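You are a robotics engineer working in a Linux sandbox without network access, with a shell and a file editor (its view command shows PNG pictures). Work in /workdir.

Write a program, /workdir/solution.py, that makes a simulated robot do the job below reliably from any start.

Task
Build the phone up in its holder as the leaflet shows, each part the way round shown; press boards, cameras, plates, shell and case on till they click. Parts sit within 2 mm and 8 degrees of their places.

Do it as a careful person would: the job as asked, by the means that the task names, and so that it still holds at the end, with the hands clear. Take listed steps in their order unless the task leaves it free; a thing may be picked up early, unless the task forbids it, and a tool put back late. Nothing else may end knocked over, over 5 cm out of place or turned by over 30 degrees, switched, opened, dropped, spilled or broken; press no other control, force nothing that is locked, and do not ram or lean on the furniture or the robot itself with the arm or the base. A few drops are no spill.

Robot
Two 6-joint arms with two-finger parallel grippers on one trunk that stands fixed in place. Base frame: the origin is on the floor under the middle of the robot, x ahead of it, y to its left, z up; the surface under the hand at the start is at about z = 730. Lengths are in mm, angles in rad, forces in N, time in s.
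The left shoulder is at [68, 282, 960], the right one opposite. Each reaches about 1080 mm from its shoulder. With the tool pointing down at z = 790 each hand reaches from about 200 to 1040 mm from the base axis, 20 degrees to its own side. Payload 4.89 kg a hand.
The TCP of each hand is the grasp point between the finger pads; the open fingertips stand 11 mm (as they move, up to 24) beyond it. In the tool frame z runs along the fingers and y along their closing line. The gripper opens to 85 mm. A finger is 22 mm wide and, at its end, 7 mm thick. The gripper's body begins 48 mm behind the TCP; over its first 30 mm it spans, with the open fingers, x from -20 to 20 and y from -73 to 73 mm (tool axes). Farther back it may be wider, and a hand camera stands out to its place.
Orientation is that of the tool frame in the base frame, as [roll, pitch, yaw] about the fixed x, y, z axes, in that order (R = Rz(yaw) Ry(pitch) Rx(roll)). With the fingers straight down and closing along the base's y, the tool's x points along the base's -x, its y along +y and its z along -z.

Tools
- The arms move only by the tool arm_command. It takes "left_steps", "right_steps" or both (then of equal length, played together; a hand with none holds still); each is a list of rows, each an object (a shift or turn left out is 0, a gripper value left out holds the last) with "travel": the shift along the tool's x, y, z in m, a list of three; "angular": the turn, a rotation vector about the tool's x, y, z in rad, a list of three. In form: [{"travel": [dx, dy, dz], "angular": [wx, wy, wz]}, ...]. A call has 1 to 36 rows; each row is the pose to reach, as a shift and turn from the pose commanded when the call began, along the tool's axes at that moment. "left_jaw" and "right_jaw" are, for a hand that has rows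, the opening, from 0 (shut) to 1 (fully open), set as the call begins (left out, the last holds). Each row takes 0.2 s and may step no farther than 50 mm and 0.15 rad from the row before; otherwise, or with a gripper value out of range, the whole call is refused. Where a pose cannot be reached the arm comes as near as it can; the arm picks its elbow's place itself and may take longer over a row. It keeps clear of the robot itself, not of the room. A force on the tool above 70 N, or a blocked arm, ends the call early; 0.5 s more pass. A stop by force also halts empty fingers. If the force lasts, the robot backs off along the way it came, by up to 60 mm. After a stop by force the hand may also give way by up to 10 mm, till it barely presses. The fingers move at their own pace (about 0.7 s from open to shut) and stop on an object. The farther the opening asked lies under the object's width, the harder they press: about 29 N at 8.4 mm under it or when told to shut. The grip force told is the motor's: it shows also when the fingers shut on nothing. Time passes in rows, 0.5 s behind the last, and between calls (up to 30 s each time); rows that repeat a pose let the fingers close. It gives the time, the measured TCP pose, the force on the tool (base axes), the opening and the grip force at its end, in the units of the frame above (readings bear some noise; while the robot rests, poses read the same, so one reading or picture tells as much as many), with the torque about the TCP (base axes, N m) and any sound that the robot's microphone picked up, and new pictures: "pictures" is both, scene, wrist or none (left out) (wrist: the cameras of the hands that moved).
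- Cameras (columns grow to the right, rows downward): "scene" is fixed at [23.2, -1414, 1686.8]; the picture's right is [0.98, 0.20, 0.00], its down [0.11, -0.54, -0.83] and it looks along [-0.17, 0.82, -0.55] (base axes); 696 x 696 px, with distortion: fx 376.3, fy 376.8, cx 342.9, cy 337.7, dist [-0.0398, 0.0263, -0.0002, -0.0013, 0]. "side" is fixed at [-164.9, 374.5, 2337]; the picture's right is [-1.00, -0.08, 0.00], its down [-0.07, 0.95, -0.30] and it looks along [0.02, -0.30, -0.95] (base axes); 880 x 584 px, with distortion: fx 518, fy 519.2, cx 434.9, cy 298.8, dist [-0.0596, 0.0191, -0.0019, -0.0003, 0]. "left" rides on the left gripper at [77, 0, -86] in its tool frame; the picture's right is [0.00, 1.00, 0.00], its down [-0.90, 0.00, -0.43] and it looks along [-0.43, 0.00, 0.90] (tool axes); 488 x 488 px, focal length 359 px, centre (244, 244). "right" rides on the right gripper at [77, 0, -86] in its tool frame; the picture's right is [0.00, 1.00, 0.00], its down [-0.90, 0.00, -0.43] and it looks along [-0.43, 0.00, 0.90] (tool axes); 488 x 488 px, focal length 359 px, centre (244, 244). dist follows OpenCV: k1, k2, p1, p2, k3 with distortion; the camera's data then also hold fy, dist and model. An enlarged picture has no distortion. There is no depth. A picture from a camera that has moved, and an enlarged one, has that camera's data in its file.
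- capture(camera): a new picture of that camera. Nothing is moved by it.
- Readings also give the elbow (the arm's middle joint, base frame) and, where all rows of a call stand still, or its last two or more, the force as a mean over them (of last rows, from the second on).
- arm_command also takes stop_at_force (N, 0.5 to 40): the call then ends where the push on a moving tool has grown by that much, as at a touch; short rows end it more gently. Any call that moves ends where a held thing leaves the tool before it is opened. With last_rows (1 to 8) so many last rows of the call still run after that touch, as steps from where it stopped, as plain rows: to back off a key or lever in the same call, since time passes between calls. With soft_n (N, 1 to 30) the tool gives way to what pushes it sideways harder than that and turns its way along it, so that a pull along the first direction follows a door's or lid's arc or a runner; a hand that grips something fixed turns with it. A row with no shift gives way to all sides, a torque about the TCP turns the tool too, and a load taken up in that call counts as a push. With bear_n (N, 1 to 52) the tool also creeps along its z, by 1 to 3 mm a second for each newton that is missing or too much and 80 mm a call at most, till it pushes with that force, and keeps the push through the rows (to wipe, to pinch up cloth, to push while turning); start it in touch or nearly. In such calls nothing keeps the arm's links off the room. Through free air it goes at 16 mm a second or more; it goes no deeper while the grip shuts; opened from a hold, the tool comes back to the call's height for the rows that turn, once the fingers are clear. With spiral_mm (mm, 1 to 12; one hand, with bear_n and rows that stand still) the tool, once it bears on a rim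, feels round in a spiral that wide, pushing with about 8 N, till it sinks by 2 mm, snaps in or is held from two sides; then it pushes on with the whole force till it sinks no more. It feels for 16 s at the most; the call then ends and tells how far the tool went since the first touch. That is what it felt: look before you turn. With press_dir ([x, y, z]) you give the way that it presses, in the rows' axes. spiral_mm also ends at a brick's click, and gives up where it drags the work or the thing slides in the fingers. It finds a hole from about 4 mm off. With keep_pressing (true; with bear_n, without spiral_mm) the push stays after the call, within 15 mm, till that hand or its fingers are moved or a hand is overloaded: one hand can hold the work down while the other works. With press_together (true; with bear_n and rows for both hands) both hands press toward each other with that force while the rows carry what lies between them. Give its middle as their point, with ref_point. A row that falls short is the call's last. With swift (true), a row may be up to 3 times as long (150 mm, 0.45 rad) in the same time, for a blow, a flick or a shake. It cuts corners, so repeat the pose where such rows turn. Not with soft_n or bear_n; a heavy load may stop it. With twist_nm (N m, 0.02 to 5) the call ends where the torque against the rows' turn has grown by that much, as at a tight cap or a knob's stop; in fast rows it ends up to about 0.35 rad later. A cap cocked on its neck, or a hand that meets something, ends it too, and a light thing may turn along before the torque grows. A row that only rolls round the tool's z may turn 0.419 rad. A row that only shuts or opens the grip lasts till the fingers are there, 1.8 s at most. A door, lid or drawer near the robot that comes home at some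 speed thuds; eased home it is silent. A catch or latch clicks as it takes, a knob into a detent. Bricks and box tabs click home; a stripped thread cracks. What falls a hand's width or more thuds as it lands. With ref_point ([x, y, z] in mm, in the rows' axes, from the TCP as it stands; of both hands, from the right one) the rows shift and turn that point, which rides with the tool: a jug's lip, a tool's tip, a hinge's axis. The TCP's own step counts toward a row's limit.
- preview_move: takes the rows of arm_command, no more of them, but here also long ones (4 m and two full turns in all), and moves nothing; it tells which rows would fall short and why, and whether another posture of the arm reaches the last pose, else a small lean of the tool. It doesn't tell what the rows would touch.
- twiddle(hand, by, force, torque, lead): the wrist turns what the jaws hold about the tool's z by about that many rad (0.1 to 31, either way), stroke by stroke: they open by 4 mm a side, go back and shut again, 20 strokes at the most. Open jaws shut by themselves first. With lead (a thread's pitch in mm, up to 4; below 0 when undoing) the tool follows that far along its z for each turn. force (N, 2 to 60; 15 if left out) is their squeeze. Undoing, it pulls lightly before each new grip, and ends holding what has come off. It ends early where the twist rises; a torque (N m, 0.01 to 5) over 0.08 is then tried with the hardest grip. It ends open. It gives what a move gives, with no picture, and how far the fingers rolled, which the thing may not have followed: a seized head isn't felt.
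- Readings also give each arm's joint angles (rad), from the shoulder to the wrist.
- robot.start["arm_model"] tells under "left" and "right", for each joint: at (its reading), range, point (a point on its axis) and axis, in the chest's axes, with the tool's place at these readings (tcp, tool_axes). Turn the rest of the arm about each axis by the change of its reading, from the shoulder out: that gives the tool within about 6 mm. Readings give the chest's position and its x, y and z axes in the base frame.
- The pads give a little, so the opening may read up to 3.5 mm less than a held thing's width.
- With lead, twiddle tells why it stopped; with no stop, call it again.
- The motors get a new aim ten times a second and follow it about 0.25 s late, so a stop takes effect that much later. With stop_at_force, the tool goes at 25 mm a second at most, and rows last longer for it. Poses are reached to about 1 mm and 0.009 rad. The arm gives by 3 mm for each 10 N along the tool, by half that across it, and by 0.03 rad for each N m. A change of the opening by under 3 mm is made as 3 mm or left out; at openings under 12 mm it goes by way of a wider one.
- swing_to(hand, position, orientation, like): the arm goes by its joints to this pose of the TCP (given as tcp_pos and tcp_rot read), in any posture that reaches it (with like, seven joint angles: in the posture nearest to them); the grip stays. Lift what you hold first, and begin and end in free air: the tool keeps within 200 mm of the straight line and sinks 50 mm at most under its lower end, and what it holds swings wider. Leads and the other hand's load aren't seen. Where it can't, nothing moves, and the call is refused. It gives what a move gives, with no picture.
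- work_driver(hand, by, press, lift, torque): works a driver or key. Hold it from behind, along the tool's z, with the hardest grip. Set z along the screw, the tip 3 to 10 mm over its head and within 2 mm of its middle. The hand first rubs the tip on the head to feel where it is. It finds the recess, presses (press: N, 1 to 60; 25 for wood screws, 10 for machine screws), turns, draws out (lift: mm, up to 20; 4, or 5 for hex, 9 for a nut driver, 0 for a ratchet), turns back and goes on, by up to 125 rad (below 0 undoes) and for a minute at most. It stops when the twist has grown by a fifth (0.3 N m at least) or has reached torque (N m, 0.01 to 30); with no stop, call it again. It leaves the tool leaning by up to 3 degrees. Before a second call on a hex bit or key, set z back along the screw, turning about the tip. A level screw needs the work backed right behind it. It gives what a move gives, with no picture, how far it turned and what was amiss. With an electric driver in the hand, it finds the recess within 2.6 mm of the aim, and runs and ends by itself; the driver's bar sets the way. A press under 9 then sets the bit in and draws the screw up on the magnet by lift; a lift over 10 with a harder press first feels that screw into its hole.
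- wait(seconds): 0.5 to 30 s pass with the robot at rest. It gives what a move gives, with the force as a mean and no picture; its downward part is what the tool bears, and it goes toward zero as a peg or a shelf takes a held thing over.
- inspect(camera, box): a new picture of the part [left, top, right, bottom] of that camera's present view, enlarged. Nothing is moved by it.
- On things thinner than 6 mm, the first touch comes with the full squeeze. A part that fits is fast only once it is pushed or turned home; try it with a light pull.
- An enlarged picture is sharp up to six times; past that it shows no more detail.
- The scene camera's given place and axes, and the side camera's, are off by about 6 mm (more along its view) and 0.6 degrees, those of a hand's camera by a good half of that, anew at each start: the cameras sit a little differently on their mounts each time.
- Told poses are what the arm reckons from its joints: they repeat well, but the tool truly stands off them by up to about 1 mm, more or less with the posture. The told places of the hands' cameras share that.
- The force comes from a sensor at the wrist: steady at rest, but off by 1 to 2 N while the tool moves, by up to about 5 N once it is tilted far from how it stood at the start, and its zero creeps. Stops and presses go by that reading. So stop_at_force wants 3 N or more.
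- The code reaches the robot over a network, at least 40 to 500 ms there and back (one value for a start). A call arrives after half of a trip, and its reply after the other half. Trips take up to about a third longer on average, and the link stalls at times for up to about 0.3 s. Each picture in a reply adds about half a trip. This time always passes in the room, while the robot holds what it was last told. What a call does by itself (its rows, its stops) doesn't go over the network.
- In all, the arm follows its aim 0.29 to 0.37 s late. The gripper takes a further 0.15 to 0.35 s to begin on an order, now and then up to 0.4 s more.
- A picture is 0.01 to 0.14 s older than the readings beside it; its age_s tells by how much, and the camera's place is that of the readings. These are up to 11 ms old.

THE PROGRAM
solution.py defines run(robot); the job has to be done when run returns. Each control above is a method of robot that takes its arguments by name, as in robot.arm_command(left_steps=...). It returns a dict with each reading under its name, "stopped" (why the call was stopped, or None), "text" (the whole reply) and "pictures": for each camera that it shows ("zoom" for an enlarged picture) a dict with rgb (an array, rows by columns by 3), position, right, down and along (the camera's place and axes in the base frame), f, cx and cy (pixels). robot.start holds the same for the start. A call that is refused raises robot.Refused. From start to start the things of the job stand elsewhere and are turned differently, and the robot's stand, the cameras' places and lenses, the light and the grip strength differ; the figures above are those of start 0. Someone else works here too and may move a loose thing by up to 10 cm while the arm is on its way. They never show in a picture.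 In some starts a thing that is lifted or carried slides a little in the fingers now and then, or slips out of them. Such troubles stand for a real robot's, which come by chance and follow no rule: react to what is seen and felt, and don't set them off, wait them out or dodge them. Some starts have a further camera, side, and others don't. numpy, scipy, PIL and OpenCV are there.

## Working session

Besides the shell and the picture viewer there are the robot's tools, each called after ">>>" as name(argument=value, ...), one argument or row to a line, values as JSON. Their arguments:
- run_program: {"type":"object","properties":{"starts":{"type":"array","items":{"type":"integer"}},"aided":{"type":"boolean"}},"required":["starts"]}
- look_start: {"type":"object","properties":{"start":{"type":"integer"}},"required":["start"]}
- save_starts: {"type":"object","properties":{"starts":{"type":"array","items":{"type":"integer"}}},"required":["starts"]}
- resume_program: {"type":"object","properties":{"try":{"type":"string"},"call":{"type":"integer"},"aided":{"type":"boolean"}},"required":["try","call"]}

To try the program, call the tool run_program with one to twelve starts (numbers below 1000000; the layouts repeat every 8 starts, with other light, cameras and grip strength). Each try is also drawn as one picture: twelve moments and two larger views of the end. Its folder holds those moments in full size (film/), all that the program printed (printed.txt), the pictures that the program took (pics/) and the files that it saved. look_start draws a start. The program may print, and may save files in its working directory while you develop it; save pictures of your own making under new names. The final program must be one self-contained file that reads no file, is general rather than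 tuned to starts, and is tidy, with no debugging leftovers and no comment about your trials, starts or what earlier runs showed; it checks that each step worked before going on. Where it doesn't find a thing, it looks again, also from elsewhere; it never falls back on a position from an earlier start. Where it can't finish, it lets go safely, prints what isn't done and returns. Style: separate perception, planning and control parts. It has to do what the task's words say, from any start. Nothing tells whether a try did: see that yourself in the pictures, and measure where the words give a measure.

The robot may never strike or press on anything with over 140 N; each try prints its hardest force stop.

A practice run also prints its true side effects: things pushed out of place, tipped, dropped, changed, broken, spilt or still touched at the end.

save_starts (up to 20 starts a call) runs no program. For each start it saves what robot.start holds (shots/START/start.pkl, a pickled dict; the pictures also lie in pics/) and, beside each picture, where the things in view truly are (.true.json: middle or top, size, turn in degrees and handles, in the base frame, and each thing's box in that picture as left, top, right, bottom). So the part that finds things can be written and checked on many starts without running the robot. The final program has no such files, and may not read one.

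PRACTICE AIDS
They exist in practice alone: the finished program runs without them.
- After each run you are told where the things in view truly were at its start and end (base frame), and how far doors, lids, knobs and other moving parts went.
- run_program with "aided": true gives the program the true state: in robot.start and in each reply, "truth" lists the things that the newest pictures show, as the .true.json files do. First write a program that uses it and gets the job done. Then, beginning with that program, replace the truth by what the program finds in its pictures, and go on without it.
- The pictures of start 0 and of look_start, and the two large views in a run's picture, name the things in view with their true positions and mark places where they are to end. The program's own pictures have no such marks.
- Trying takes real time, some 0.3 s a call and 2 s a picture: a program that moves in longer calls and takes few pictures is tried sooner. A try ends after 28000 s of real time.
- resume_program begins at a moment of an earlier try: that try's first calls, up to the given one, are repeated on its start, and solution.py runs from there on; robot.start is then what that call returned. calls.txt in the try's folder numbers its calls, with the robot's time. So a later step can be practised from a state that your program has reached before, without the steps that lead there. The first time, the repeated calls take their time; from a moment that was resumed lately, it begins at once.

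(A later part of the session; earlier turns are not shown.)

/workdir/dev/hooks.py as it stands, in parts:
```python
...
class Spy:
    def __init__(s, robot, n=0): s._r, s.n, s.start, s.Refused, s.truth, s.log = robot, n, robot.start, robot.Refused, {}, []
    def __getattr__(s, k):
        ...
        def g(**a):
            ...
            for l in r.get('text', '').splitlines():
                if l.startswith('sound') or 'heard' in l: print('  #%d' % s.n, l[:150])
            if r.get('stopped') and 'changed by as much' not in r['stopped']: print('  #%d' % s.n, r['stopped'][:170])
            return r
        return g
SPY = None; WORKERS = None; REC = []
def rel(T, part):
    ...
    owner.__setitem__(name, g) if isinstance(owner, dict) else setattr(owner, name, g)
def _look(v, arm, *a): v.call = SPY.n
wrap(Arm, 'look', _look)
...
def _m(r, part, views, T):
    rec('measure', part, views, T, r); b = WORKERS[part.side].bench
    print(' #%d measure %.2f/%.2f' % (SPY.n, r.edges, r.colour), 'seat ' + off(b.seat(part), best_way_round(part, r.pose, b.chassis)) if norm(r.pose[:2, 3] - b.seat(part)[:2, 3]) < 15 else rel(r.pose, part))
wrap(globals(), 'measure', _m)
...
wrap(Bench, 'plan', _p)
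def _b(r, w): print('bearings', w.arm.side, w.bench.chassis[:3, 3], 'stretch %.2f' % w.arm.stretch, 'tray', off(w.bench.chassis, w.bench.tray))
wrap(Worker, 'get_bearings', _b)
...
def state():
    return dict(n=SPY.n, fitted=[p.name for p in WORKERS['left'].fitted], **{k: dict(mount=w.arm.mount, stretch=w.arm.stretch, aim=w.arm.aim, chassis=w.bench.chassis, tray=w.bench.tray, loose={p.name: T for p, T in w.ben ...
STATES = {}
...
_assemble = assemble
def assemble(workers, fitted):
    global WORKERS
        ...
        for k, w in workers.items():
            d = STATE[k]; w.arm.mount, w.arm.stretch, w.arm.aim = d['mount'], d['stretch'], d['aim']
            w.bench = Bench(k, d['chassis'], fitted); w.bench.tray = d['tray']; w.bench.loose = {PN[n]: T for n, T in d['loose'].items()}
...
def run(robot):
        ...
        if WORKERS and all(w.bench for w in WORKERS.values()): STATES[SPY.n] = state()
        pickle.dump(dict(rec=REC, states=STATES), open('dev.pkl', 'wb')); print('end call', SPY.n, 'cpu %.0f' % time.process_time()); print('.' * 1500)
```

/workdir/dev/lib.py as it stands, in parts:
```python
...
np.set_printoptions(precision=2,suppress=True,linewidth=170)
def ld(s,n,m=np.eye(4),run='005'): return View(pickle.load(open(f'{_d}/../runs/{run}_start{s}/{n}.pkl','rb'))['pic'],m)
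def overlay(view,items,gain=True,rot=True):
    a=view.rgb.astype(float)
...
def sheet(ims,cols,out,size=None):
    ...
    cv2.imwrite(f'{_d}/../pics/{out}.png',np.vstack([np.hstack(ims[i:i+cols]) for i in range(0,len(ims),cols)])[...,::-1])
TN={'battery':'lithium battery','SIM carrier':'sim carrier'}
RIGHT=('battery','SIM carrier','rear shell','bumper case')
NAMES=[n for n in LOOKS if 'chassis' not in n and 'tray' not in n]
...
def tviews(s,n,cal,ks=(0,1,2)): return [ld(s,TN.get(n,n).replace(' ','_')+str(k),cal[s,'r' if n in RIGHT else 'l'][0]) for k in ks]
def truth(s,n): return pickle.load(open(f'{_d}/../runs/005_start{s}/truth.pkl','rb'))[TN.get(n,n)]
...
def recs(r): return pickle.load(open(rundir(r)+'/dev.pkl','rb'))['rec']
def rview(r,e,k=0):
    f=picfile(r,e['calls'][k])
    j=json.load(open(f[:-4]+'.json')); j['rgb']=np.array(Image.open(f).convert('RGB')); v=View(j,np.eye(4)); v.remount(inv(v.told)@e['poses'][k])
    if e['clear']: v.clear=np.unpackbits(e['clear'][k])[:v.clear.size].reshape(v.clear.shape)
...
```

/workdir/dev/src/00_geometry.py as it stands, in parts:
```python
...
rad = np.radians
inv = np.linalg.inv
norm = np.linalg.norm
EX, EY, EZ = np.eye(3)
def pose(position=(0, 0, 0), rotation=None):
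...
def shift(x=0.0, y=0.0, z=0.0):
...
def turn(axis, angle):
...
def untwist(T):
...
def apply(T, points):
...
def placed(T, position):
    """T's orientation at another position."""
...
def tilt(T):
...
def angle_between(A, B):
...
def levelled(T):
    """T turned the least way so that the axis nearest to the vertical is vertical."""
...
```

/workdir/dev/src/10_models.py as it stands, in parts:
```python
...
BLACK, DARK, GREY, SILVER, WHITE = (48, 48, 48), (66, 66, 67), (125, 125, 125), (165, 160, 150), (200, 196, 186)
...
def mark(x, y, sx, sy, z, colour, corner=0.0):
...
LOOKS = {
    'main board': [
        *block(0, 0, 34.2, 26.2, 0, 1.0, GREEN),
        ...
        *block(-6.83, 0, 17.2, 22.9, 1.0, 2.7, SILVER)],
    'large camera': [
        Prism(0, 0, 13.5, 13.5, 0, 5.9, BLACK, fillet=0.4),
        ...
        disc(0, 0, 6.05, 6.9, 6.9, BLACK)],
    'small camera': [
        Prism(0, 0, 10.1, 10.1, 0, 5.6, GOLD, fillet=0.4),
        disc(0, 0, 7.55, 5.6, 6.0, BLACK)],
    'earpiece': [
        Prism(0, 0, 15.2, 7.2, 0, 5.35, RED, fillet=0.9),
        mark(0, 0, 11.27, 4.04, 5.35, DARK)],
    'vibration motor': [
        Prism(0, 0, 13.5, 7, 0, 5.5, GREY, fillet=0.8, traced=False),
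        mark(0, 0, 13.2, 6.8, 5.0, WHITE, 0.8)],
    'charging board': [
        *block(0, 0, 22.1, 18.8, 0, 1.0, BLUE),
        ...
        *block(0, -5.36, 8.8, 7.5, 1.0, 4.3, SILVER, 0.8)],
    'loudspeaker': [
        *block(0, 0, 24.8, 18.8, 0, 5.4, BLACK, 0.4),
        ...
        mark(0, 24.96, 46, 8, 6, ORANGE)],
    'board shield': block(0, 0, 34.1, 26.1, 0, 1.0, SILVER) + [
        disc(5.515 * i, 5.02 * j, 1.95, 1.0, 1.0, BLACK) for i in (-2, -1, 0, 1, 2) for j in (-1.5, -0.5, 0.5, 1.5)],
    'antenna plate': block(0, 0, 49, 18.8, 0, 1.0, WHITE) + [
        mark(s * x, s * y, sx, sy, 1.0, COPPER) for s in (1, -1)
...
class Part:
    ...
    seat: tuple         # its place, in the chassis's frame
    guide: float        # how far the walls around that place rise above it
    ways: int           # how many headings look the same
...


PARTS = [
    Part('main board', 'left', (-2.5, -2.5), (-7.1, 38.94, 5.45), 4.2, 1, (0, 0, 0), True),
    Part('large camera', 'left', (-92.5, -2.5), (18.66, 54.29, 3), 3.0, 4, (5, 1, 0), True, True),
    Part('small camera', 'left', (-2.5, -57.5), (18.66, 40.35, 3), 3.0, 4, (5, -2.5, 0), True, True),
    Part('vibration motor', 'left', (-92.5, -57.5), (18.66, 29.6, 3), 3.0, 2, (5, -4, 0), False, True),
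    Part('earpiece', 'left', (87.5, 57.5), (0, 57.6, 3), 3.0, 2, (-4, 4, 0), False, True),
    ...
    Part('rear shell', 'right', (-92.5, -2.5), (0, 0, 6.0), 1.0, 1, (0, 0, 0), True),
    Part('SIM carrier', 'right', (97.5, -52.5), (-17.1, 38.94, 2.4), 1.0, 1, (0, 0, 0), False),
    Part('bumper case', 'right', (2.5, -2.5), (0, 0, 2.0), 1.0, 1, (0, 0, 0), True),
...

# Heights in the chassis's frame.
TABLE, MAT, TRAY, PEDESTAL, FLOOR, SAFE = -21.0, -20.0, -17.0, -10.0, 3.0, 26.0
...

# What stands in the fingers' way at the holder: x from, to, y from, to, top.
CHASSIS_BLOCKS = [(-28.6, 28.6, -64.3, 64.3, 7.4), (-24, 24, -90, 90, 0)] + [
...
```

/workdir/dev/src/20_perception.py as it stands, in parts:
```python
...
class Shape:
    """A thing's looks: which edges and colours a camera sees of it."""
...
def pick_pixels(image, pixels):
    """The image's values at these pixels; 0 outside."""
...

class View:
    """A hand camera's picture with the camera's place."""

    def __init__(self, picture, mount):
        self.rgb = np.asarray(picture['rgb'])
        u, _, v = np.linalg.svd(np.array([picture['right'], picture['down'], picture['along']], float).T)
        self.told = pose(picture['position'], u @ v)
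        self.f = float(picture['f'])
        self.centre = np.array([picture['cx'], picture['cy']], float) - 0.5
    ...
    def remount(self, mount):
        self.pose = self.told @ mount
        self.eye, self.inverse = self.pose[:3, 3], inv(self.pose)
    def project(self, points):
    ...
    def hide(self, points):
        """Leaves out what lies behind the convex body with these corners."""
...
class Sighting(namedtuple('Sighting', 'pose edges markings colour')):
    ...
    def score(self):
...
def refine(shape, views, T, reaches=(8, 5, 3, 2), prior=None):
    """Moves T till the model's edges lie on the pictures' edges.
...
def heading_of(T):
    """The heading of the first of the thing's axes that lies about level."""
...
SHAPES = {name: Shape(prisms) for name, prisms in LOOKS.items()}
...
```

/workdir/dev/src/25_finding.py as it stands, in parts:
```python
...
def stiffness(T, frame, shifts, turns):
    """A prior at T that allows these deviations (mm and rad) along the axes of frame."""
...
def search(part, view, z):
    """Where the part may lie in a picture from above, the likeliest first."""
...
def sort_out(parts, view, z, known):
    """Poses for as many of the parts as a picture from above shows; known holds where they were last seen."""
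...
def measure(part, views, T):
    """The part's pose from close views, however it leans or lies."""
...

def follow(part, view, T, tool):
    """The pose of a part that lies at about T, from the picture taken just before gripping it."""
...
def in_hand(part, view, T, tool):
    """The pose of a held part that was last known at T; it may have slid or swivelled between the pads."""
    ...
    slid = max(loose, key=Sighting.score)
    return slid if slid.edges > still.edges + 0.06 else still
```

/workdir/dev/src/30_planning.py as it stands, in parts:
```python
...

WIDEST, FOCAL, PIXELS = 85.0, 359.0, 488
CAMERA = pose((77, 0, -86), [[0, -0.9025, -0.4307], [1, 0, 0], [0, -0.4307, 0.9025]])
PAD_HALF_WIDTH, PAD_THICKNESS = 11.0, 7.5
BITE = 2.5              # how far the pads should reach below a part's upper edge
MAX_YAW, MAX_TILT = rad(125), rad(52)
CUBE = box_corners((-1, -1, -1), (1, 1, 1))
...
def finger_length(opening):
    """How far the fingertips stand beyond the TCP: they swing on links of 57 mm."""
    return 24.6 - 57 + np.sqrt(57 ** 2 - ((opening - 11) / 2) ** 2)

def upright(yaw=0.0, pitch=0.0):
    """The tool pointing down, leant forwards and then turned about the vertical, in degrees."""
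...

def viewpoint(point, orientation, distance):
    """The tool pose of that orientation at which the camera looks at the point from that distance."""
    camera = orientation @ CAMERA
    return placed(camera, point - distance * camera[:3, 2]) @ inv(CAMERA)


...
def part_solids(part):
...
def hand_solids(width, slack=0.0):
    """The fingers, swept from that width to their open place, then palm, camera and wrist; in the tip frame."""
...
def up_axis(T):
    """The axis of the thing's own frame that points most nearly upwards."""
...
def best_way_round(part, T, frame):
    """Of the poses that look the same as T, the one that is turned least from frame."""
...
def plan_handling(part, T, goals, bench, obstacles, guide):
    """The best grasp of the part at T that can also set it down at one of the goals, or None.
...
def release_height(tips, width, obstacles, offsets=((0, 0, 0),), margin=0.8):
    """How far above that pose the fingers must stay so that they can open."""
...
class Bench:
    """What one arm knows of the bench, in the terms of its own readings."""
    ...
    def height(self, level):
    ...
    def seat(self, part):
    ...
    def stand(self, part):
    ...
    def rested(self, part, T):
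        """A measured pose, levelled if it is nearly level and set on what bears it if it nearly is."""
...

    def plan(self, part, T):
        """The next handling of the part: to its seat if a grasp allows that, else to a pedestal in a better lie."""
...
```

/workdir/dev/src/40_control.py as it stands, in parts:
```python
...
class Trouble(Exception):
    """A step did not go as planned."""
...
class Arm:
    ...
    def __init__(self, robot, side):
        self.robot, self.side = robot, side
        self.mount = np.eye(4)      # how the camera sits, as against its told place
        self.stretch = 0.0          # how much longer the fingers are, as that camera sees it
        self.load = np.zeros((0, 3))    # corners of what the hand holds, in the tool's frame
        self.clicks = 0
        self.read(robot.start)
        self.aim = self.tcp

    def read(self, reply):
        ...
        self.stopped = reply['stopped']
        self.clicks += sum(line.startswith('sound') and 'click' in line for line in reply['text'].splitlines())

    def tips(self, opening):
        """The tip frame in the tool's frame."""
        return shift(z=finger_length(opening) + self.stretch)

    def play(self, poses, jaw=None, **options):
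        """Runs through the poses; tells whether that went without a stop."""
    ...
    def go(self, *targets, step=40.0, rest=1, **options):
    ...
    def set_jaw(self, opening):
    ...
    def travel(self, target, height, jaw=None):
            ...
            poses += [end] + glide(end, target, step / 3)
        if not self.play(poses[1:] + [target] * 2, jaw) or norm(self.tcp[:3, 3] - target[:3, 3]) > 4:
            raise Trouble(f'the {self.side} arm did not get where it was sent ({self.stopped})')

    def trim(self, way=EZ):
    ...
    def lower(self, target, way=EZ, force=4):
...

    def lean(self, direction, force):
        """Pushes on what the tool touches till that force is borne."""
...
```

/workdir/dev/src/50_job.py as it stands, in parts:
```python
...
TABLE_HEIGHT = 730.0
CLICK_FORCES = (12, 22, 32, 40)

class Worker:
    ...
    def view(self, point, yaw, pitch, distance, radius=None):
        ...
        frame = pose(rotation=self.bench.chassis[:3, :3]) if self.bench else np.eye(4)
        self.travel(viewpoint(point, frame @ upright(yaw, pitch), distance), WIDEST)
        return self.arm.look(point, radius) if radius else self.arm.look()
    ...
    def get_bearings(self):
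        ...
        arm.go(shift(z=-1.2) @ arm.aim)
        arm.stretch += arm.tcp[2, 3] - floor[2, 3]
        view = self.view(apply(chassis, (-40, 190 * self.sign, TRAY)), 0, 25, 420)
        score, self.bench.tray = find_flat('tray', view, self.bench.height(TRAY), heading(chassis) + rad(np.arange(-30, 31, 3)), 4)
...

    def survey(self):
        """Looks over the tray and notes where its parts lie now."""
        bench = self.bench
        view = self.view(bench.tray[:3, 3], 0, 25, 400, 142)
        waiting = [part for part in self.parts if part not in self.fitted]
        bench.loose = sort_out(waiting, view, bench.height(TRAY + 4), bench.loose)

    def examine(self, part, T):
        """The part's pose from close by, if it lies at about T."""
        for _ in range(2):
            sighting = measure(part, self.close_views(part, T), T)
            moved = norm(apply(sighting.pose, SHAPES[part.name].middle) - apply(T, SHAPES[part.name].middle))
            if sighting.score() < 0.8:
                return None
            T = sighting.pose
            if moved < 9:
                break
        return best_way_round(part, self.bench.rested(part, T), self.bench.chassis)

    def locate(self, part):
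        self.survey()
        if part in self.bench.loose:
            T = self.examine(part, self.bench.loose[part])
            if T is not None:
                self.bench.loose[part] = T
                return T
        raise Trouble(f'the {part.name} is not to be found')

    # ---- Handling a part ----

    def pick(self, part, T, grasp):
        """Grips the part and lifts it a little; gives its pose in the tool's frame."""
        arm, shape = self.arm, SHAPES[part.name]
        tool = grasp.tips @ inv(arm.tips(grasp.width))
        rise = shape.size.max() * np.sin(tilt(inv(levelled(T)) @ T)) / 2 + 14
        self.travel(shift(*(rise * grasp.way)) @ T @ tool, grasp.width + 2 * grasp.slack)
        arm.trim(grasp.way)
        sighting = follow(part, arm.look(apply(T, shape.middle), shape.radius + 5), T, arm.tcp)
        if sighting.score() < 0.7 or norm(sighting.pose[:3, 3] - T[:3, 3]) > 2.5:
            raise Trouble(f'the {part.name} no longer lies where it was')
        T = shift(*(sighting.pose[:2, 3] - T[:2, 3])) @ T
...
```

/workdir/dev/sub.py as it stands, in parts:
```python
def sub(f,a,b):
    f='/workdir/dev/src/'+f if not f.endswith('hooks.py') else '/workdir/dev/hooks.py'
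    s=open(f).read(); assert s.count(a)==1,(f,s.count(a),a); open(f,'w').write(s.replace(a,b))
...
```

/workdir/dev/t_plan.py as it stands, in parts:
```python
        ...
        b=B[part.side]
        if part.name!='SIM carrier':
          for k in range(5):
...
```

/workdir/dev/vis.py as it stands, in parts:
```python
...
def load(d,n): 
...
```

```bash
cd /workdir/dev; python - <<'E'
from sub import *
# --- views are tied to the tool's reading
sub(P,'''    def __init__(self, picture, mount):
        self.rgb = np.asarray(picture['rgb'])
        u, _, v = np.linalg.svd(np.array([picture['right'], picture['down'], picture['along']], float).T)
        self.told = pose(picture['position'], u @ v)
''','''    def __init__(self, picture, nominal, mount):
        self.rgb, self.nominal = np.asarray(picture['rgb']), nominal
''')
sub(P,"self.pose = self.told @ mount","self.pose = self.nominal @ mount")
sub(P,'''class View:
    """A hand camera's picture with the camera's place."""
''','''def told_pose(picture):
    u, _, v = np.linalg.svd(np.array([picture['right'], picture['down'], picture['along']], float).T)
    return pose(picture['position'], u @ v)


class View:
    """A hand camera's picture, with the camera's nominal pose and how it sits off that."""
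''')
sub(F,"def follow(part, view, T, tool):",'''def find_fingers(view, tips, opening):
    """How far the fingertips stand beside the tip frame, along its x and y, from a picture of them."""
    shape = Shape([mark(side * (opening / 2 + offset), 20, width, 40, 0, colour) for side in (1, -1)
                   for offset, width, colour in ((0.82, 1.65, DARK), (4.22, 5.15, GREY))])
    front = pose((PAD_HALF_WIDTH, 0, 0), np.c_[-EY, -EZ, EX])
    fits = []
    for x in np.arange(-2, 2.1, 0.8):
        for y in np.arange(-2, 2.1, 0.8):
            T = tips @ shift(x, y) @ front
            fits.append(refine(shape, [view], T, (7, 4, 2), stiffness(T, tips, (2, 2, 0.01), (0.01, 0.01, 0.01))))
    best = max(fits, key=lambda fit: fit.edges)
    return (inv(tips) @ best.pose @ inv(front))[:2, 3] if best.edges > 0.5 else np.zeros(2)


def follow(part, view, T, tool):''')
sub(F,"slid.edges > still.edges + 0.06","slid.edges > still.edges + 0.12")
sub(PL,'''WIDEST, FOCAL, PIXELS = 85.0, 359.0, 488
CAMERA = pose((77, 0, -86), [[0, -0.9025, -0.4307], [1, 0, 0], [0, -0.4307, 0.9025]])
PAD_HALF_WIDTH, PAD_THICKNESS = 11.0, 7.5
''','')
sub(M,"# What stands in the fingers' way","WIDEST, PAD_HALF_WIDTH, PAD_THICKNESS = 85.0, 11.0, 7.0\nWALL, SLOT_ENTRY = -28.6, 14.7    # the wall with the SIM slot; how far the carrier sticks out when it is let go\n\n# What stands in the fingers' way")
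sub(M,"(-17.1, 38.94, 2.4), 1.0,","(-17.1, 38.94, 2.55), 0.0,")
sub(PL,'''def viewpoint(point, orientation, distance):
    """The tool pose of that orientation at which the camera looks at the point from that distance."""
    camera = orientation @ CAMERA
    return placed(camera, point - distance * camera[:3, 2]) @ inv(CAMERA)
''','''def viewpoint(point, orientation, distance, camera):
    """The tool pose of that orientation at which its camera looks at the point from that distance."""
    turned = orientation @ camera
    return placed(turned, point - distance * turned[:3, 2]) @ inv(camera)
''')
sub(PL,"return 24.6 - 57","return 24.1 - 57")
cut(PL,"    def plan(self, part, T):",None,'''    def delivery(self, part):
        """Where the fingers bring the part: its seat, or for the SIM carrier the mouth of its slot."""
        return self.seat(part) @ shift(x=-SLOT_ENTRY * (part is SIM))

    def is_at(self, T, goal, sideways, proud, angle):
        off = (inv(goal) @ T)[:3, 3]
        return norm(off[:2]) < sideways and -1 < off[2] < proud and angle_between(T, goal) < rad(angle)

    def plan(self, part, T):
        """The next handling of the part: to its seat if a grasp allows that, else to a pedestal in a better lie."""
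        obstacles = self.obstacles(part)

        def onward(start):
            return plan_handling(part, start, [(self.delivery(part), 0)], self.chassis, obstacles, part.guide)

        def aside(goals):
            fresh = [(goal, cost) for goal, cost in goals if not self.is_at(T, goal, 3, 2, 10)]
            plan = plan_handling(part, T, fresh, self.chassis, obstacles, 0)
            return plan if plan and plan.cost < 12 else None

        direct, stands = onward(T), self.stands(part, np.eye(4), False)[:4]
        later = [(goal, cost, onward(goal)) for goal, cost in stands]
        least = min((plan.cost for _, _, plan in later if plan), default=np.inf)
        if direct and direct.cost < least + 1.2:
            return direct
        plan = aside([(goal, cost + plan.cost - least) for goal, cost, plan in later if plan])
        if plan or direct:
            return plan if plan and not (direct and direct.cost < least + 0.4 * plan.cost) else direct
        up, same = up_axis(T), pose(rotation=np.round((turn(EZ, -heading_of(levelled(T))) @ levelled(T))[:3, :3]))
        plan = aside(self.stands(part, turn(EX, np.pi / 2), True)) if up[2] < 0 else None
        return plan or aside(self.stands(part, same, up[2] < 1))


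''')
sub(M,"# Heights in the chassis's frame.","SIM = PARTS[-2]\n\n# Heights in the chassis's frame.")
# --- control
sub(C,'''        self.mount = np.eye(4)      # how the camera sits, as against its told place
        self.stretch = 0.0          # how much longer the fingers are, as that camera sees it
        self.load = np.zeros((0, 3))    # corners of what the hand holds, in the tool's frame
        self.clicks = 0
        self.read(robot.start)
        self.aim = self.tcp
''','''        self.mount = np.eye(4)          # how the camera sits off its nominal pose
        self.stretch = np.zeros(3)      # how the fingertips sit off theirs, as that camera sees it
        self.load = np.zeros((0, 3))    # corners of what the hand holds, in the tool's frame
        self.clicks = 0
        self.read(robot.start)
        self.aim = self.tcp
        picture = robot.start['pictures'][side]
        self.camera = inv(self.tcp) @ told_pose(picture)
        self.focal, self.pixels = picture['f'], len(picture['rgb'])
''')
sub(C,'''        self.clicks += sum(line.startswith('sound') and 'click' in line for line in reply['text'].splitlines())''',
'''        self.clicks += sum(line.startswith('heard') and ('snap' in line or 'click' in line)
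                           for line in reply['text'].splitlines())''')
sub(C,"return shift(z=finger_length(opening) + self.stretch)","return shift(*(self.stretch + finger_length(opening) * EZ))")
sub(C,'''        if not self.play(poses[1:] + [target] * 2, jaw) or norm(self.tcp[:3, 3] - target[:3, 3]) > 4:
            raise Trouble(f'the {self.side} arm did not get where it was sent ({self.stopped})')
''','''        if self.play(poses[1:] + [target] * 2, jaw) and 2 < norm(self.tcp[:3, 3] - target[:3, 3]) < 20:
            self.go(target)
            self.aim = self.tcp
            self.go(target, step=5, rest=2)
        if self.stopped or norm(self.tcp[:3, 3] - target[:3, 3]) > 4:
            raise Trouble(f'the {self.side} arm did not get where it was sent ({self.stopped})')
''')
cut(C,"    def lean(self",None,'''    def push(self, direction, force):
        """Pushes on what the tool touches with that force and draws back a little; gives how far it got."""
        start = self.aim
        self.go(shift(*(direction * force / 2)) @ start, step=1.2, rest=2, stop_at_force=force)
        reached = self.tcp
        self.go(shift(*(-2.5 * direction)) @ start, step=4)
        return reached

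    def look(self, point=None, radius=None):
        """A picture; enlarged to a ball of that radius about the point, if these are given."""
        half = u = v = self.pixels // 2
        if point is not None:
            q = apply(inv(self.tcp @ self.camera @ self.mount), point)
            half = int(np.clip(self.focal * radius / q[2], self.pixels / 12 + 1, half))
            u, v = np.clip(q[:2] / q[2] * self.focal + u, half, self.pixels - half).astype(int).tolist()
        reply = self.robot.inspect(camera=self.side, box=[u - half, v - half, u + half, v + half])
        if self.side + '_tcp_pos' in reply:
            self.read(reply)
        view = View(reply['pictures']['zoom'], self.tcp @ self.camera, self.mount)
        if self.opening > WIDEST - 3:
            for finger in (self.tcp @ self.tips(self.opening) @ hand_solids(self.opening - 2))[:4]:
                view.hide(apply(finger, CUBE))
        return view


''')
# --- job
sub(J,"viewpoint(point, frame @ upright(yaw, pitch), distance)","viewpoint(point, frame @ upright(yaw, pitch), distance, self.arm.camera)")
sub(J,"CLICK_FORCES = (12, 22, 32, 40)","CLICK_FORCES = (22, 31, 40)\nHANDLINGS = 9")
sub(J,'''        arm.stretch += arm.tcp[2, 3] - floor[2, 3]
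''','''        arm.stretch[2] += arm.tcp[2, 3] - floor[2, 3]
        self.travel(shift(z=8) @ floor, 16)
        tips = arm.tcp @ arm.tips(arm.opening)
        arm.stretch[:2] += find_fingers(arm.look(apply(tips, (PAD_HALF_WIDTH, 0, -5)), 18), tips, arm.opening)
''')
cut(J,"    def survey(self):","def assemble",'''    def survey(self):
        """Looks over the tray and notes where its parts lie now."""
        bench = self.bench
        view = self.view(bench.tray[:3, 3], 0, 25, 400, 142)
        waiting = [part for part in self.parts if part not in self.fitted]
        elsewhere = {part: T for part, T in bench.loose.items() if not pick_pixels(view.clear, view.project([T[:3, 3]]))[0]}
        waiting = [part for part in waiting if part not in elsewhere]
        bench.loose = {**elsewhere, **sort_out(waiting, view, bench.height(TRAY + 4), bench.loose)}

    def examine(self, part, T):
        """The part's pose from close by, if it lies at about T."""
        for _ in range(2):
            sighting = measure(part, self.close_views(part, T), T)
            moved = norm(apply(sighting.pose, SHAPES[part.name].middle) - apply(T, SHAPES[part.name].middle))
            if sighting.score() < 0.8:
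                return None
            T = sighting.pose
            if moved < 9:
                break
        return best_way_round(part, self.bench.rested(part, T), self.bench.chassis)

    def guesses(self, part):
        """Poses at which the part may lie: where it was last, then what pictures from round about suggest."""
        bench = self.bench
        last = bench.loose.pop(part, None)
        if last is not None:
            yield last
        centre = (bench.stand(part) if last is None else last)[:3, 3]
        spots = [apply(bench.chassis, (x, y * self.sign, TRAY + 4)) for x in (-170, 0) for y in (-130, 20, 170, 320)]
        spots = [np.r_[centre[:2], bench.height(TRAY + 4)], apply(bench.chassis, (0, 0, FLOOR + 4))] + spots
        for spot in sorted(spots, key=lambda spot: norm(spot[:2] - centre[:2])):
            view = self.view(spot, 0, 25, 340, 115)
            for other, T in [*bench.loose.items(), *((other, bench.seat(other)) for other in self.fitted)]:
                if spot[2] < bench.height(0) or other in bench.loose:
                    view.hide(apply(T, SHAPES[other.name].corners))
            yield from (sighting.pose for sighting in search(part, view, spot[2])[:2] if sighting.score() > 0.85)

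    def locate(self, part):
        for guess in self.guesses(part):
            T = self.examine(part, guess)
            if T is not None:
                self.bench.loose[part] = T
                return T
        raise Trouble(f'the {part.name} is not to be found')

    # ---- Handling a part ----

    def pick(self, part, T, grasp):
        """Grips the part and lifts it a little; gives its pose in the tool's frame."""
        arm, shape = self.arm, SHAPES[part.name]
        tool = grasp.tips @ inv(arm.tips(grasp.width))
        rise = shape.size.max() * np.sin(tilt(inv(levelled(T)) @ T)) / 2 + 14
        self.travel(shift(*(rise * grasp.way)) @ T @ tool, grasp.width + 2 * grasp.slack)
        arm.trim(grasp.way)
        sighting = follow(part, arm.look(apply(T, shape.middle), shape.radius + 5), T, arm.tcp)
        if sighting.score() < 0.7 or norm(sighting.pose[:3, 3] - T[:3, 3]) > 2.5:
            raise Trouble(f'the {part.name} no longer lies where it was')
        T = shift(*(sighting.pose[:2, 3] - T[:2, 3])) @ T
        if arm.lower(T @ tool, grasp.way) > 1.5:
            raise Trouble(f'the fingers met something beside the {part.name}')
        arm.set_jaw(grasp.width - 6)
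        if not -4 < arm.opening - grasp.width < 1.5:
            raise Trouble(f'the fingers did not close on the {part.name}')
        held = inv(arm.tcp) @ T
        held[1, 3] += arm.stretch[1] - apply(held, part_solids(part)[0][:3, 3])[1]
        held = self.check_hold(part, held, grasp.width)
        arm.go(shift(z=6) @ arm.aim, step=2, rest=0)
        return held

    def check_hold(self, part, held, width):
        """The part's pose in the tool's frame as the camera sees it now."""
        arm, shape = self.arm, SHAPES[part.name]
        if arm.opening < width - 4:
            raise Trouble(f'the {part.name} slipped out of the fingers')
        view = arm.look(apply(arm.tcp @ held, shape.middle), shape.radius + 5)
        sighting = in_hand(part, view, arm.tcp @ held, arm.tcp)
        if sighting.score() < 0.6:
            raise Trouble(f'the {part.name} is not seen in the fingers')
        held = inv(arm.tcp) @ sighting.pose
        arm.load = apply(held, shape.corners)
        return held

    def set_down(self, part, held, width, goal):
        """Carries the part to the goal and lets it go there."""
        arm, bench = self.arm, self.bench
        self.travel(shift(z=bench.height(SAFE - 8) - goal[2, 3]) @ goal @ inv(held))
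        held = self.check_hold(part, held, width)
        drop = release_height(goal @ inv(held) @ arm.tips(width), width, bench.obstacles(part), margin=0.4)[0]
        target = shift(z=drop) @ goal @ inv(held)
        arm.go(shift(z=max(bench.height(14.5) - goal[2, 3] - drop, 7) if goal[2, 3] > bench.height(0) else 7) @ target, step=5)
        arm.trim()
        left = arm.lower(target)
        print('  drop %.1f left %.1f' % (drop, left), arm.force, untwist(inv(goal) @ arm.tcp @ held)[:3])
        self.check_hold(part, held, width)
        self.let_go(width)

    def feed_slot(self, part, held, width, goal):
        """Carries the SIM carrier to its slot, feeds it in as far as the fingers allow and lets it go."""
        arm, bench = self.arm, self.bench
        inwards = bench.chassis[:3, 0]
        before = goal @ shift(x=SLOT_ENTRY - SHAPES[part.name].size[0] - 5)
        self.travel(shift(z=12) @ before @ inv(held))
        held = self.check_hold(part, held, width)
        arm.go(shift(z=6) @ before @ inv(held), step=3)
        arm.trim()
        arm.lower(before @ inv(held))
        held = self.check_hold(part, held, width)
        for y, z in ((0, 0), (0, 0.4), (0, -0.4), (0, 0.8), (0, -0.8), (0.6, 0), (-0.6, 0), (0, 1.2), (0, -1.2)):
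            aside = shift(*(bench.chassis[:3, :3] @ (0, y, z)))
            arm.go(aside @ before @ shift(x=-1) @ inv(held), aside @ before @ shift(x=2.5) @ inv(held), step=3.6, rest=2)
            print('  try', y, z, untwist(inv(goal) @ arm.tcp @ held))
            arm.go(aside @ goal @ inv(held), step=1.5, stop_at_force=4)
            print('    got', untwist(inv(goal) @ arm.tcp @ held), arm.force)
            if (goal[:3, 3] - (arm.tcp @ held)[:3, 3]) @ inwards < 3:
                self.check_hold(part, held, width)
                return self.let_go(width)
        raise Trouble(f'the {part.name} does not go into its slot')

    def let_go(self, width):
        arm = self.arm
        arm.set_jaw(width + 3.6)
        arm.load = arm.load[:0]
        arm.go(shift(z=8) @ arm.aim, step=2.7, rest=0)

    def move(self, part, T):
        """Takes the part one step nearer to its place."""
        bench = self.bench
        plan = bench.plan(part, T)
        if plan is None:
            raise Trouble(f'there is no way to grip the {part.name}')
        slot = part is SIM and np.allclose(plan.goal, bench.delivery(part))
        try:
            held = self.pick(part, T, plan.grasp)
            (self.feed_slot if slot else self.set_down)(part, held, plan.grasp.width, plan.goal)
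            bench.loose[part] = plan.goal
        except Trouble:
            if len(self.arm.load):
                bench.loose[part] = placed(T, np.r_[self.arm.tcp[:2, 3], T[2, 3]])
            self.let_go(plan.grasp.width)
            raise

    def press(self, part, heard):
        """Presses the part into its seat with the shut fingers; tells whether it sits home."""
        arm = self.arm
        x, y, pitch = part.thumb
        spot = self.bench.seat(part) @ shift(x, y, part.height)
        target = spot @ upright(0, pitch) @ shift(x=-PAD_HALF_WIDTH * np.sign(pitch)) @ inv(arm.tips(0))
        self.travel(shift(z=8) @ target, 0)
        arm.trim()
        arm.feel(shift(z=-3) @ target)
        print('  touch %.2f' % (arm.tcp[2, 3] - target[2, 3]), arm.clicks - heard)
        for force in CLICK_FORCES if part.clicks else (6,):
            proud = arm.push(-EZ, force)[2, 3] - target[2, 3]
            print('  press %d %.2f' % (force, proud), arm.clicks - heard)
            if arm.clicks > heard or not part.clicks:
                break
            arm.feel(shift(z=-3) @ target)
        self.examine(part, self.bench.seat(part))
        return arm.clicks > heard or not part.clicks

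    def push_in(self, part):
        """Pushes the SIM carrier home with the side of the shut fingers; tells whether it is flush."""
        arm, chassis = self.arm, self.bench.chassis
        flush = chassis @ shift(WALL - PAD_HALF_WIDTH, part.seat[1], 0.5) @ upright() @ inv(arm.tips(0))
        inwards = chassis[:3, 0]
        self.travel(shift(*(-(SLOT_ENTRY + 6) * inwards)) @ flush, 0)
        arm.go(shift(*(3 * inwards)) @ flush, step=2, stop_at_force=8)
        left = (flush[:3, 3] - arm.tcp[:3, 3]) @ inwards
        print('  pushed', left, arm.force)
        arm.go(shift(*(-6 * inwards)) @ arm.aim, step=3)
        self.view(self.bench.seat(part)[:3, 3] - 11 * inwards, 0, -30, 200, 24)
        return left < 1

    def fit(self, part):
        """Brings the part to its place and makes it fast."""
        bench, heard = self.bench, self.arm.clicks
        self.survey()
        for _ in range(HANDLINGS):
            T = self.locate(part)
            try:
                if not bench.is_at(T, bench.delivery(part), 1.6 + 3 * (part is SIM), 3.2, 7):
                    self.move(part, T)
                elif self.push_in(part) if part is SIM else self.press(part, heard):
                    del bench.loose[part]
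                    self.fitted.append(part)
                    return
            except Trouble as trouble:
                print(f'Trying again: {trouble}.')
        raise Trouble(f'the {part.name} could not be fitted')


''')
s=open('src/10_models.py').read()
s=s.replace("    guide: float ","    height: float       # of its highest point\n    guide: float ")
import re
H={'main board':2.7,'large camera':6.95,'small camera':6.65,'vibration motor':5.45,'earpiece':5.35,'charging board':4.35,'loudspeaker':5.35,'battery':6.0,'board shield':1.0,'antenna plate':1.0,'rear shell':5.6,'SIM carrier':1.8,'bumper case':10.6}
for n,h in H.items(): s=re.sub(r"(    Part\('%s', '\w+', \([^)]*\), \([^)]*\), )"%n,lambda m:m.group(1)+'%s, '%h,s)
open('src/10_models.py','w').write(s)
h=open('hooks.py').read()
h=h.replace("'stretch %.2f' % w.arm.stretch","'stretch', w.arm.stretch").replace("if l.startswith('sound') or 'heard' in l:","if l.startswith('heard'):")
h=h.replace("def _look(v, arm, *a): v.call = SPY.n","def _look(v, arm, *a): v.call = SPY.n; LOOKED[SPY.n] = (v.pose, arm.tcp)\nLOOKED = {}").replace("dict(rec=REC, states=STATES)","dict(rec=REC, states=STATES, looked=LOOKED)")
h=h.replace("            return r\n        return g\nSPY","            if k == 'inspect' and s.n < 4: print(list(r))\n            return r\n        return g\nSPY")
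h=h.replace("dict(mount=w.arm.mount,","dict(camera=w.arm.camera, mount=w.arm.mount,").replace("w.arm.mount, w.arm.stretch, w.arm.aim = d['mount'],","w.arm.camera, w.arm.mount, w.arm.stretch, w.arm.aim = d['camera'], d['mount'],")
open('hooks.py','w').write(h)
l=open('lib.py').read()
l=l.replace("def ld(s,n,m=np.eye(4),run='005'): return View(pickle.load(open(f'{_d}/../runs/{run}_start{s}/{n}.pkl','rb'))['pic'],m)","def ld(s,n,m=np.eye(4),run='005'):\n    pic=pickle.load(open(f'{_d}/../runs/{run}_start{s}/{n}.pkl','rb'))['pic']; return View(pic,told_pose(pic),m)")
l=l.replace("v=View(j,np.eye(4)); v.remount(inv(v.told)@e['poses'][k])","v=View(j,e['poses'][k],np.eye(4))")
open('lib.py','w').write(l)
E
cat > t_v.py <<'E'
from lib import *
r='009_start2'; R={e['calls'][-1]:e for e in recs(r)}; ims=[]
for c,w in ((42,31.3),(65,31.3),(105,18.4),(145,15.6)):
    e=R[c]; v=rview(r,e); t=time.time(); print(find_fingers(v,e['tool']@shift(z=finger_length(w)),w),time.time()-t)
E
python t_v.py; sed -i "s/if part.name!='SIM carrier':/if True:/; s/b.seat(part)/b.delivery(part)/g" t_plan.py; timeout 500 python t_plan.py | grep -E "SIM|NONE|earp|^1 char|^3 " | cut -c1-170
```

```text
[0.49 1.48] 0.2596163749694824
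[0.52 1.24] 0.2718949317932129
[0.6  1.19] 0.2641174793243408
[ 1.29 -0.52] 0.25310373306274414
0 earpiece  t  0 cost  1.8 w  7.2 slack 2.5 at [-6.3  0.   3. ] pick yaw   -7 lean  0 -> [-0. 58.  3.] [0 0 1] yaw   -0 lean  0 drop 2.5 1.9s
0 SIM carri t  0 cost  0.8 w 14.3 slack 2.5 at [-9.1  0.  -0.6] pick yaw    0 lean  0 -> [-32.  39.   3.] [0 0 1] yaw    0 lean  0 drop 0.0 0.9s
1 charging  t 23 cost  1.9 w 22.1 slack 2.5 at [ 0.  -0.7 -1.4] pick yaw  -90 lean 11 -> [-140.  255.  -10.] [0 0 1] yaw  -90 lean 12 drop 0.0 3.6s
1 charging  t  0 cost  6.9 w 18.8 slack 2.5 at [10.5  0.  -1.4] pick yaw    0 lean  0 -> [-13. -51.   3.] [0 0 1] yaw    0 lean  0 drop 6.2 2.7s
1 SIM carri t 34 cost  5.1 w 22.9 slack 2.5 at [ 0.  -7.   0.8] pick yaw  -75 lean 46 -> [  50. -250.  -10.] [0 0 1] yaw  -90 lean 12 drop 0.0 0.9s
1 SIM carri t  0 cost  0.8 w 14.3 slack 2.5 at [-9.1  0.  -0.6] pick yaw    0 lean  0 -> [-32.  39.   3.] [0 0 1] yaw    0 lean  0 drop 0.0 0.9s
2 SIM carri t 29 NONE 1.0s
3 charging  t  0 cost  7.4 w 18.8 slack 1.7 at [0.  0.  0.4] pick yaw   -3 lean  0 -> [-140.  195.  -10.] [0 0 1] yaw    0 lean  0 drop 0.0 3.9s
3 charging  t  0 cost  6.9 w 18.8 slack 2.5 at [10.5  0.  -1.4] pick yaw    0 lean  0 -> [-13. -51.   3.] [0 0 1] yaw    0 lean  0 drop 6.2 2.9s
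3 loudspeak t  0 cost  0.5 w 24.8 slack 2.5 at [ 0.  -2.8  2.3] pick yaw   90 lean  0 -> [-140.  255.  -10.] [0 0 1] yaw   90 lean  0 drop 0.0 2.1s
3 loudspeak t  0 cost  1.8 w 18.8 slack 2.5 at [-9.1  0.   3. ] pick yaw    0 lean  0 -> [ 12. -51.   3.] [0 0 1] yaw    0 lean  0 drop 1.7 2.0s
3 board shi t 28 cost  1.9 w 34.1 slack 2.5 at [ 0.   3.5 -0.7] pick yaw  -87 lean 17 -> [-140.  255.  -10.] [0 0 1] yaw  -90 lean 12 drop 0.0 2.4s
3 board shi t  0 cost  2.6 w 26.1 slack 2.5 at [ 0.  0. -1.] pick yaw    0 lean  0 -> [-7. 39.  8.] [0 0 1] yaw    0 lean  0 drop 2.2 2.2s
3 antenna p t 10 cost  2.7 w 18.8 slack 2.5 at [ 0.  0. -1.] pick yaw   -0 lean 10 -> [ -0. -51.   8.] [0 0 1] yaw    0 lean  0 drop 2.0 1.6s
3 SIM carri t 30 NONE 0.9s
4 SIM carri t 28 cost  3.7 w 14.3 slack 2.5 at [-11.2   0.    1.9] pick yaw    5 lean  4 -> [  50. -250.  -10.] [0 0 1] yaw   -0 lean 25 drop 0.0 1.0s
4 SIM carri t  0 cost  0.8 w 14.3 slack 2.5 at [-9.1  0.  -0.6] pick yaw   -0 lean  0 -> [-32.  39.   3.] [0 0 1] yaw   -0 lean  0 drop 0.0 0.9s
5 earpiece  t 20 cost  1.0 w  7.2 slack 2.5 at [0.  0.  2.6] pick yaw   29 lean 20 -> [-140.  140.  -10.] [0 0 1] yaw   -0 lean  0 drop 0.0 2.1s
5 earpiece  t  0 cost  1.8 w  7.2 slack 2.5 at [-6.3  0.   3. ] pick yaw   -0 lean  0 -> [ 0. 58.  3.] [0 0 1] yaw   -0 lean  0 drop 2.6 2.0s
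6 earpiece  t180 cost -2.7 w 15.2 slack 2.5 at [0.  1.3 3.1] pick yaw   91 lean  0 -> [-140.  195.   -5.] [ 0  0 -1] yaw   -0 lean  0 drop 0.0 2.5s
6 earpiece  t180 cost  1.6 w 15.2 slack 2.5 at [ 0.  -1.5  4.5] pick yaw   -0 lean 40 -> [-137.  195.   -6.] [0 1 0] yaw   -0 lean 50 drop 0.0 2.1s
6 earpiece  t 90 cost  5.0 w 15.2 slack 2.5 at [0.  1.2 2.8] pick yaw   -0 lean 40 -> [-140.  140.  -10.] [0 0 1] yaw  -90 lean 50 drop 0.0 1.9s
6 earpiece  t  0 cost  1.8 w  7.2 slack 2.5 at [-6.3  0.   3. ] pick yaw    0 lean  0 -> [-0. 58.  3.] [0 0 1] yaw    0 lean  0 drop 2.6 1.9s
7 earpiece  t  0 cost  0.4 w  7.2 slack 2.5 at [2.8 0.  2.3] pick yaw  -29 lean  0 -> [-140.  140.  -10.] [0 0 1] yaw   -0 lean  0 drop 0.0 2.4s
7 earpiece  t  0 cost  1.8 w  7.2 slack 2.5 at [-6.3  0.   3. ] pick yaw   -0 lean  0 -> [-0. 58.  3.] [0 0 1] yaw   -0 lean  0 drop 2.5 2.8s
7 SIM carri t  0 cost  1.8 w 14.3 slack 2.5 at [-11.9   0.   -0.6] pick yaw   -3 lean  0 -> [-32.  39.   3.] [0 0 1] yaw   -0 lean  0 drop 0.0 0.9s
```

```bash
cd /workdir/dev; cat > t_v.py <<'E'
from t_plan import *
ims=[]
for s in (9,10,11,12):
    b=Bench('right',cal[s,'r'][1],[]); b.tray=b.chassis@shift(-47.5,-197.5,TRAY); T=b.rested(SIM,fits[s,SIM.name])
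    x=untwist(inv(b.stand(SIM))@T); print(x[:3],np.degrees(x[3:]))
    V=tviews(s,SIM.name,cal); ims+=[overlay(V[k],[]) for k in (0,1)]
sheet(ims,4,'a',380)
E
python t_v.py
```

```text
[-12.38   8.17  -2.94] [-33.44  -4.9   14.56]
[ 3.58 11.42 -3.52] [-28.97   3.67 -14.1 ]
[ 0.98 11.65 -3.39] [-30.21   2.28  -8.52]
[-9.98 -1.31 -1.3 ] [ -0.92 -28.37   5.33]
```

View /workdir/pics/a.png

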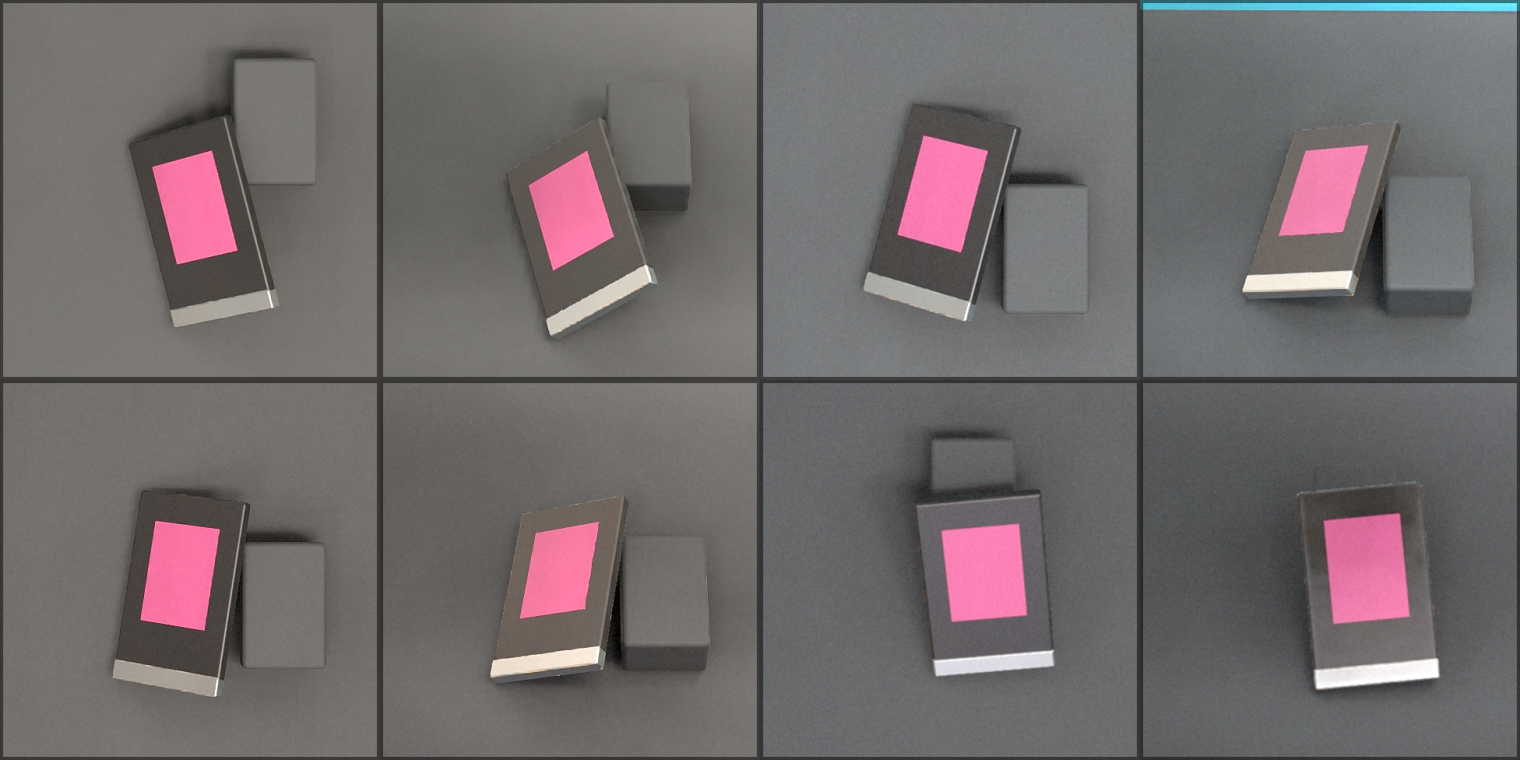

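```bash
cd /workdir; python - <<'E'
import json,glob,pickle
for s in range(8):
    seen={}
    for f in glob.glob(f'shots/{s}/pics/*.true.json')+glob.glob(f'shots/{s}/*.true.json')+glob.glob(f'shots/{s+8}/pics/*.true.json'):
        j=json.load(open(f)); j=j if isinstance(j,list) else j.get('things',j)
        for t in j: seen[t['name']]=t
    for t in pickle.load(open(f'runs/005_start{s+8}/truth.pkl','rb')).values(): seen.setdefault(t['name'],t)
    print(s,[(n,{k:v for k,v in t.items() if k not in('name','box')}) for n,t in seen.items() if 'leaflet' in n], [n for n in seen if n not in ('earpiece',)][13:] if s==0 else '')
E
```

```text
0 [] ['phone chassis']
1 [] 
2 [] 
3 [] 
4 [] 
5 [] 
6 [] 
7 [] 
```

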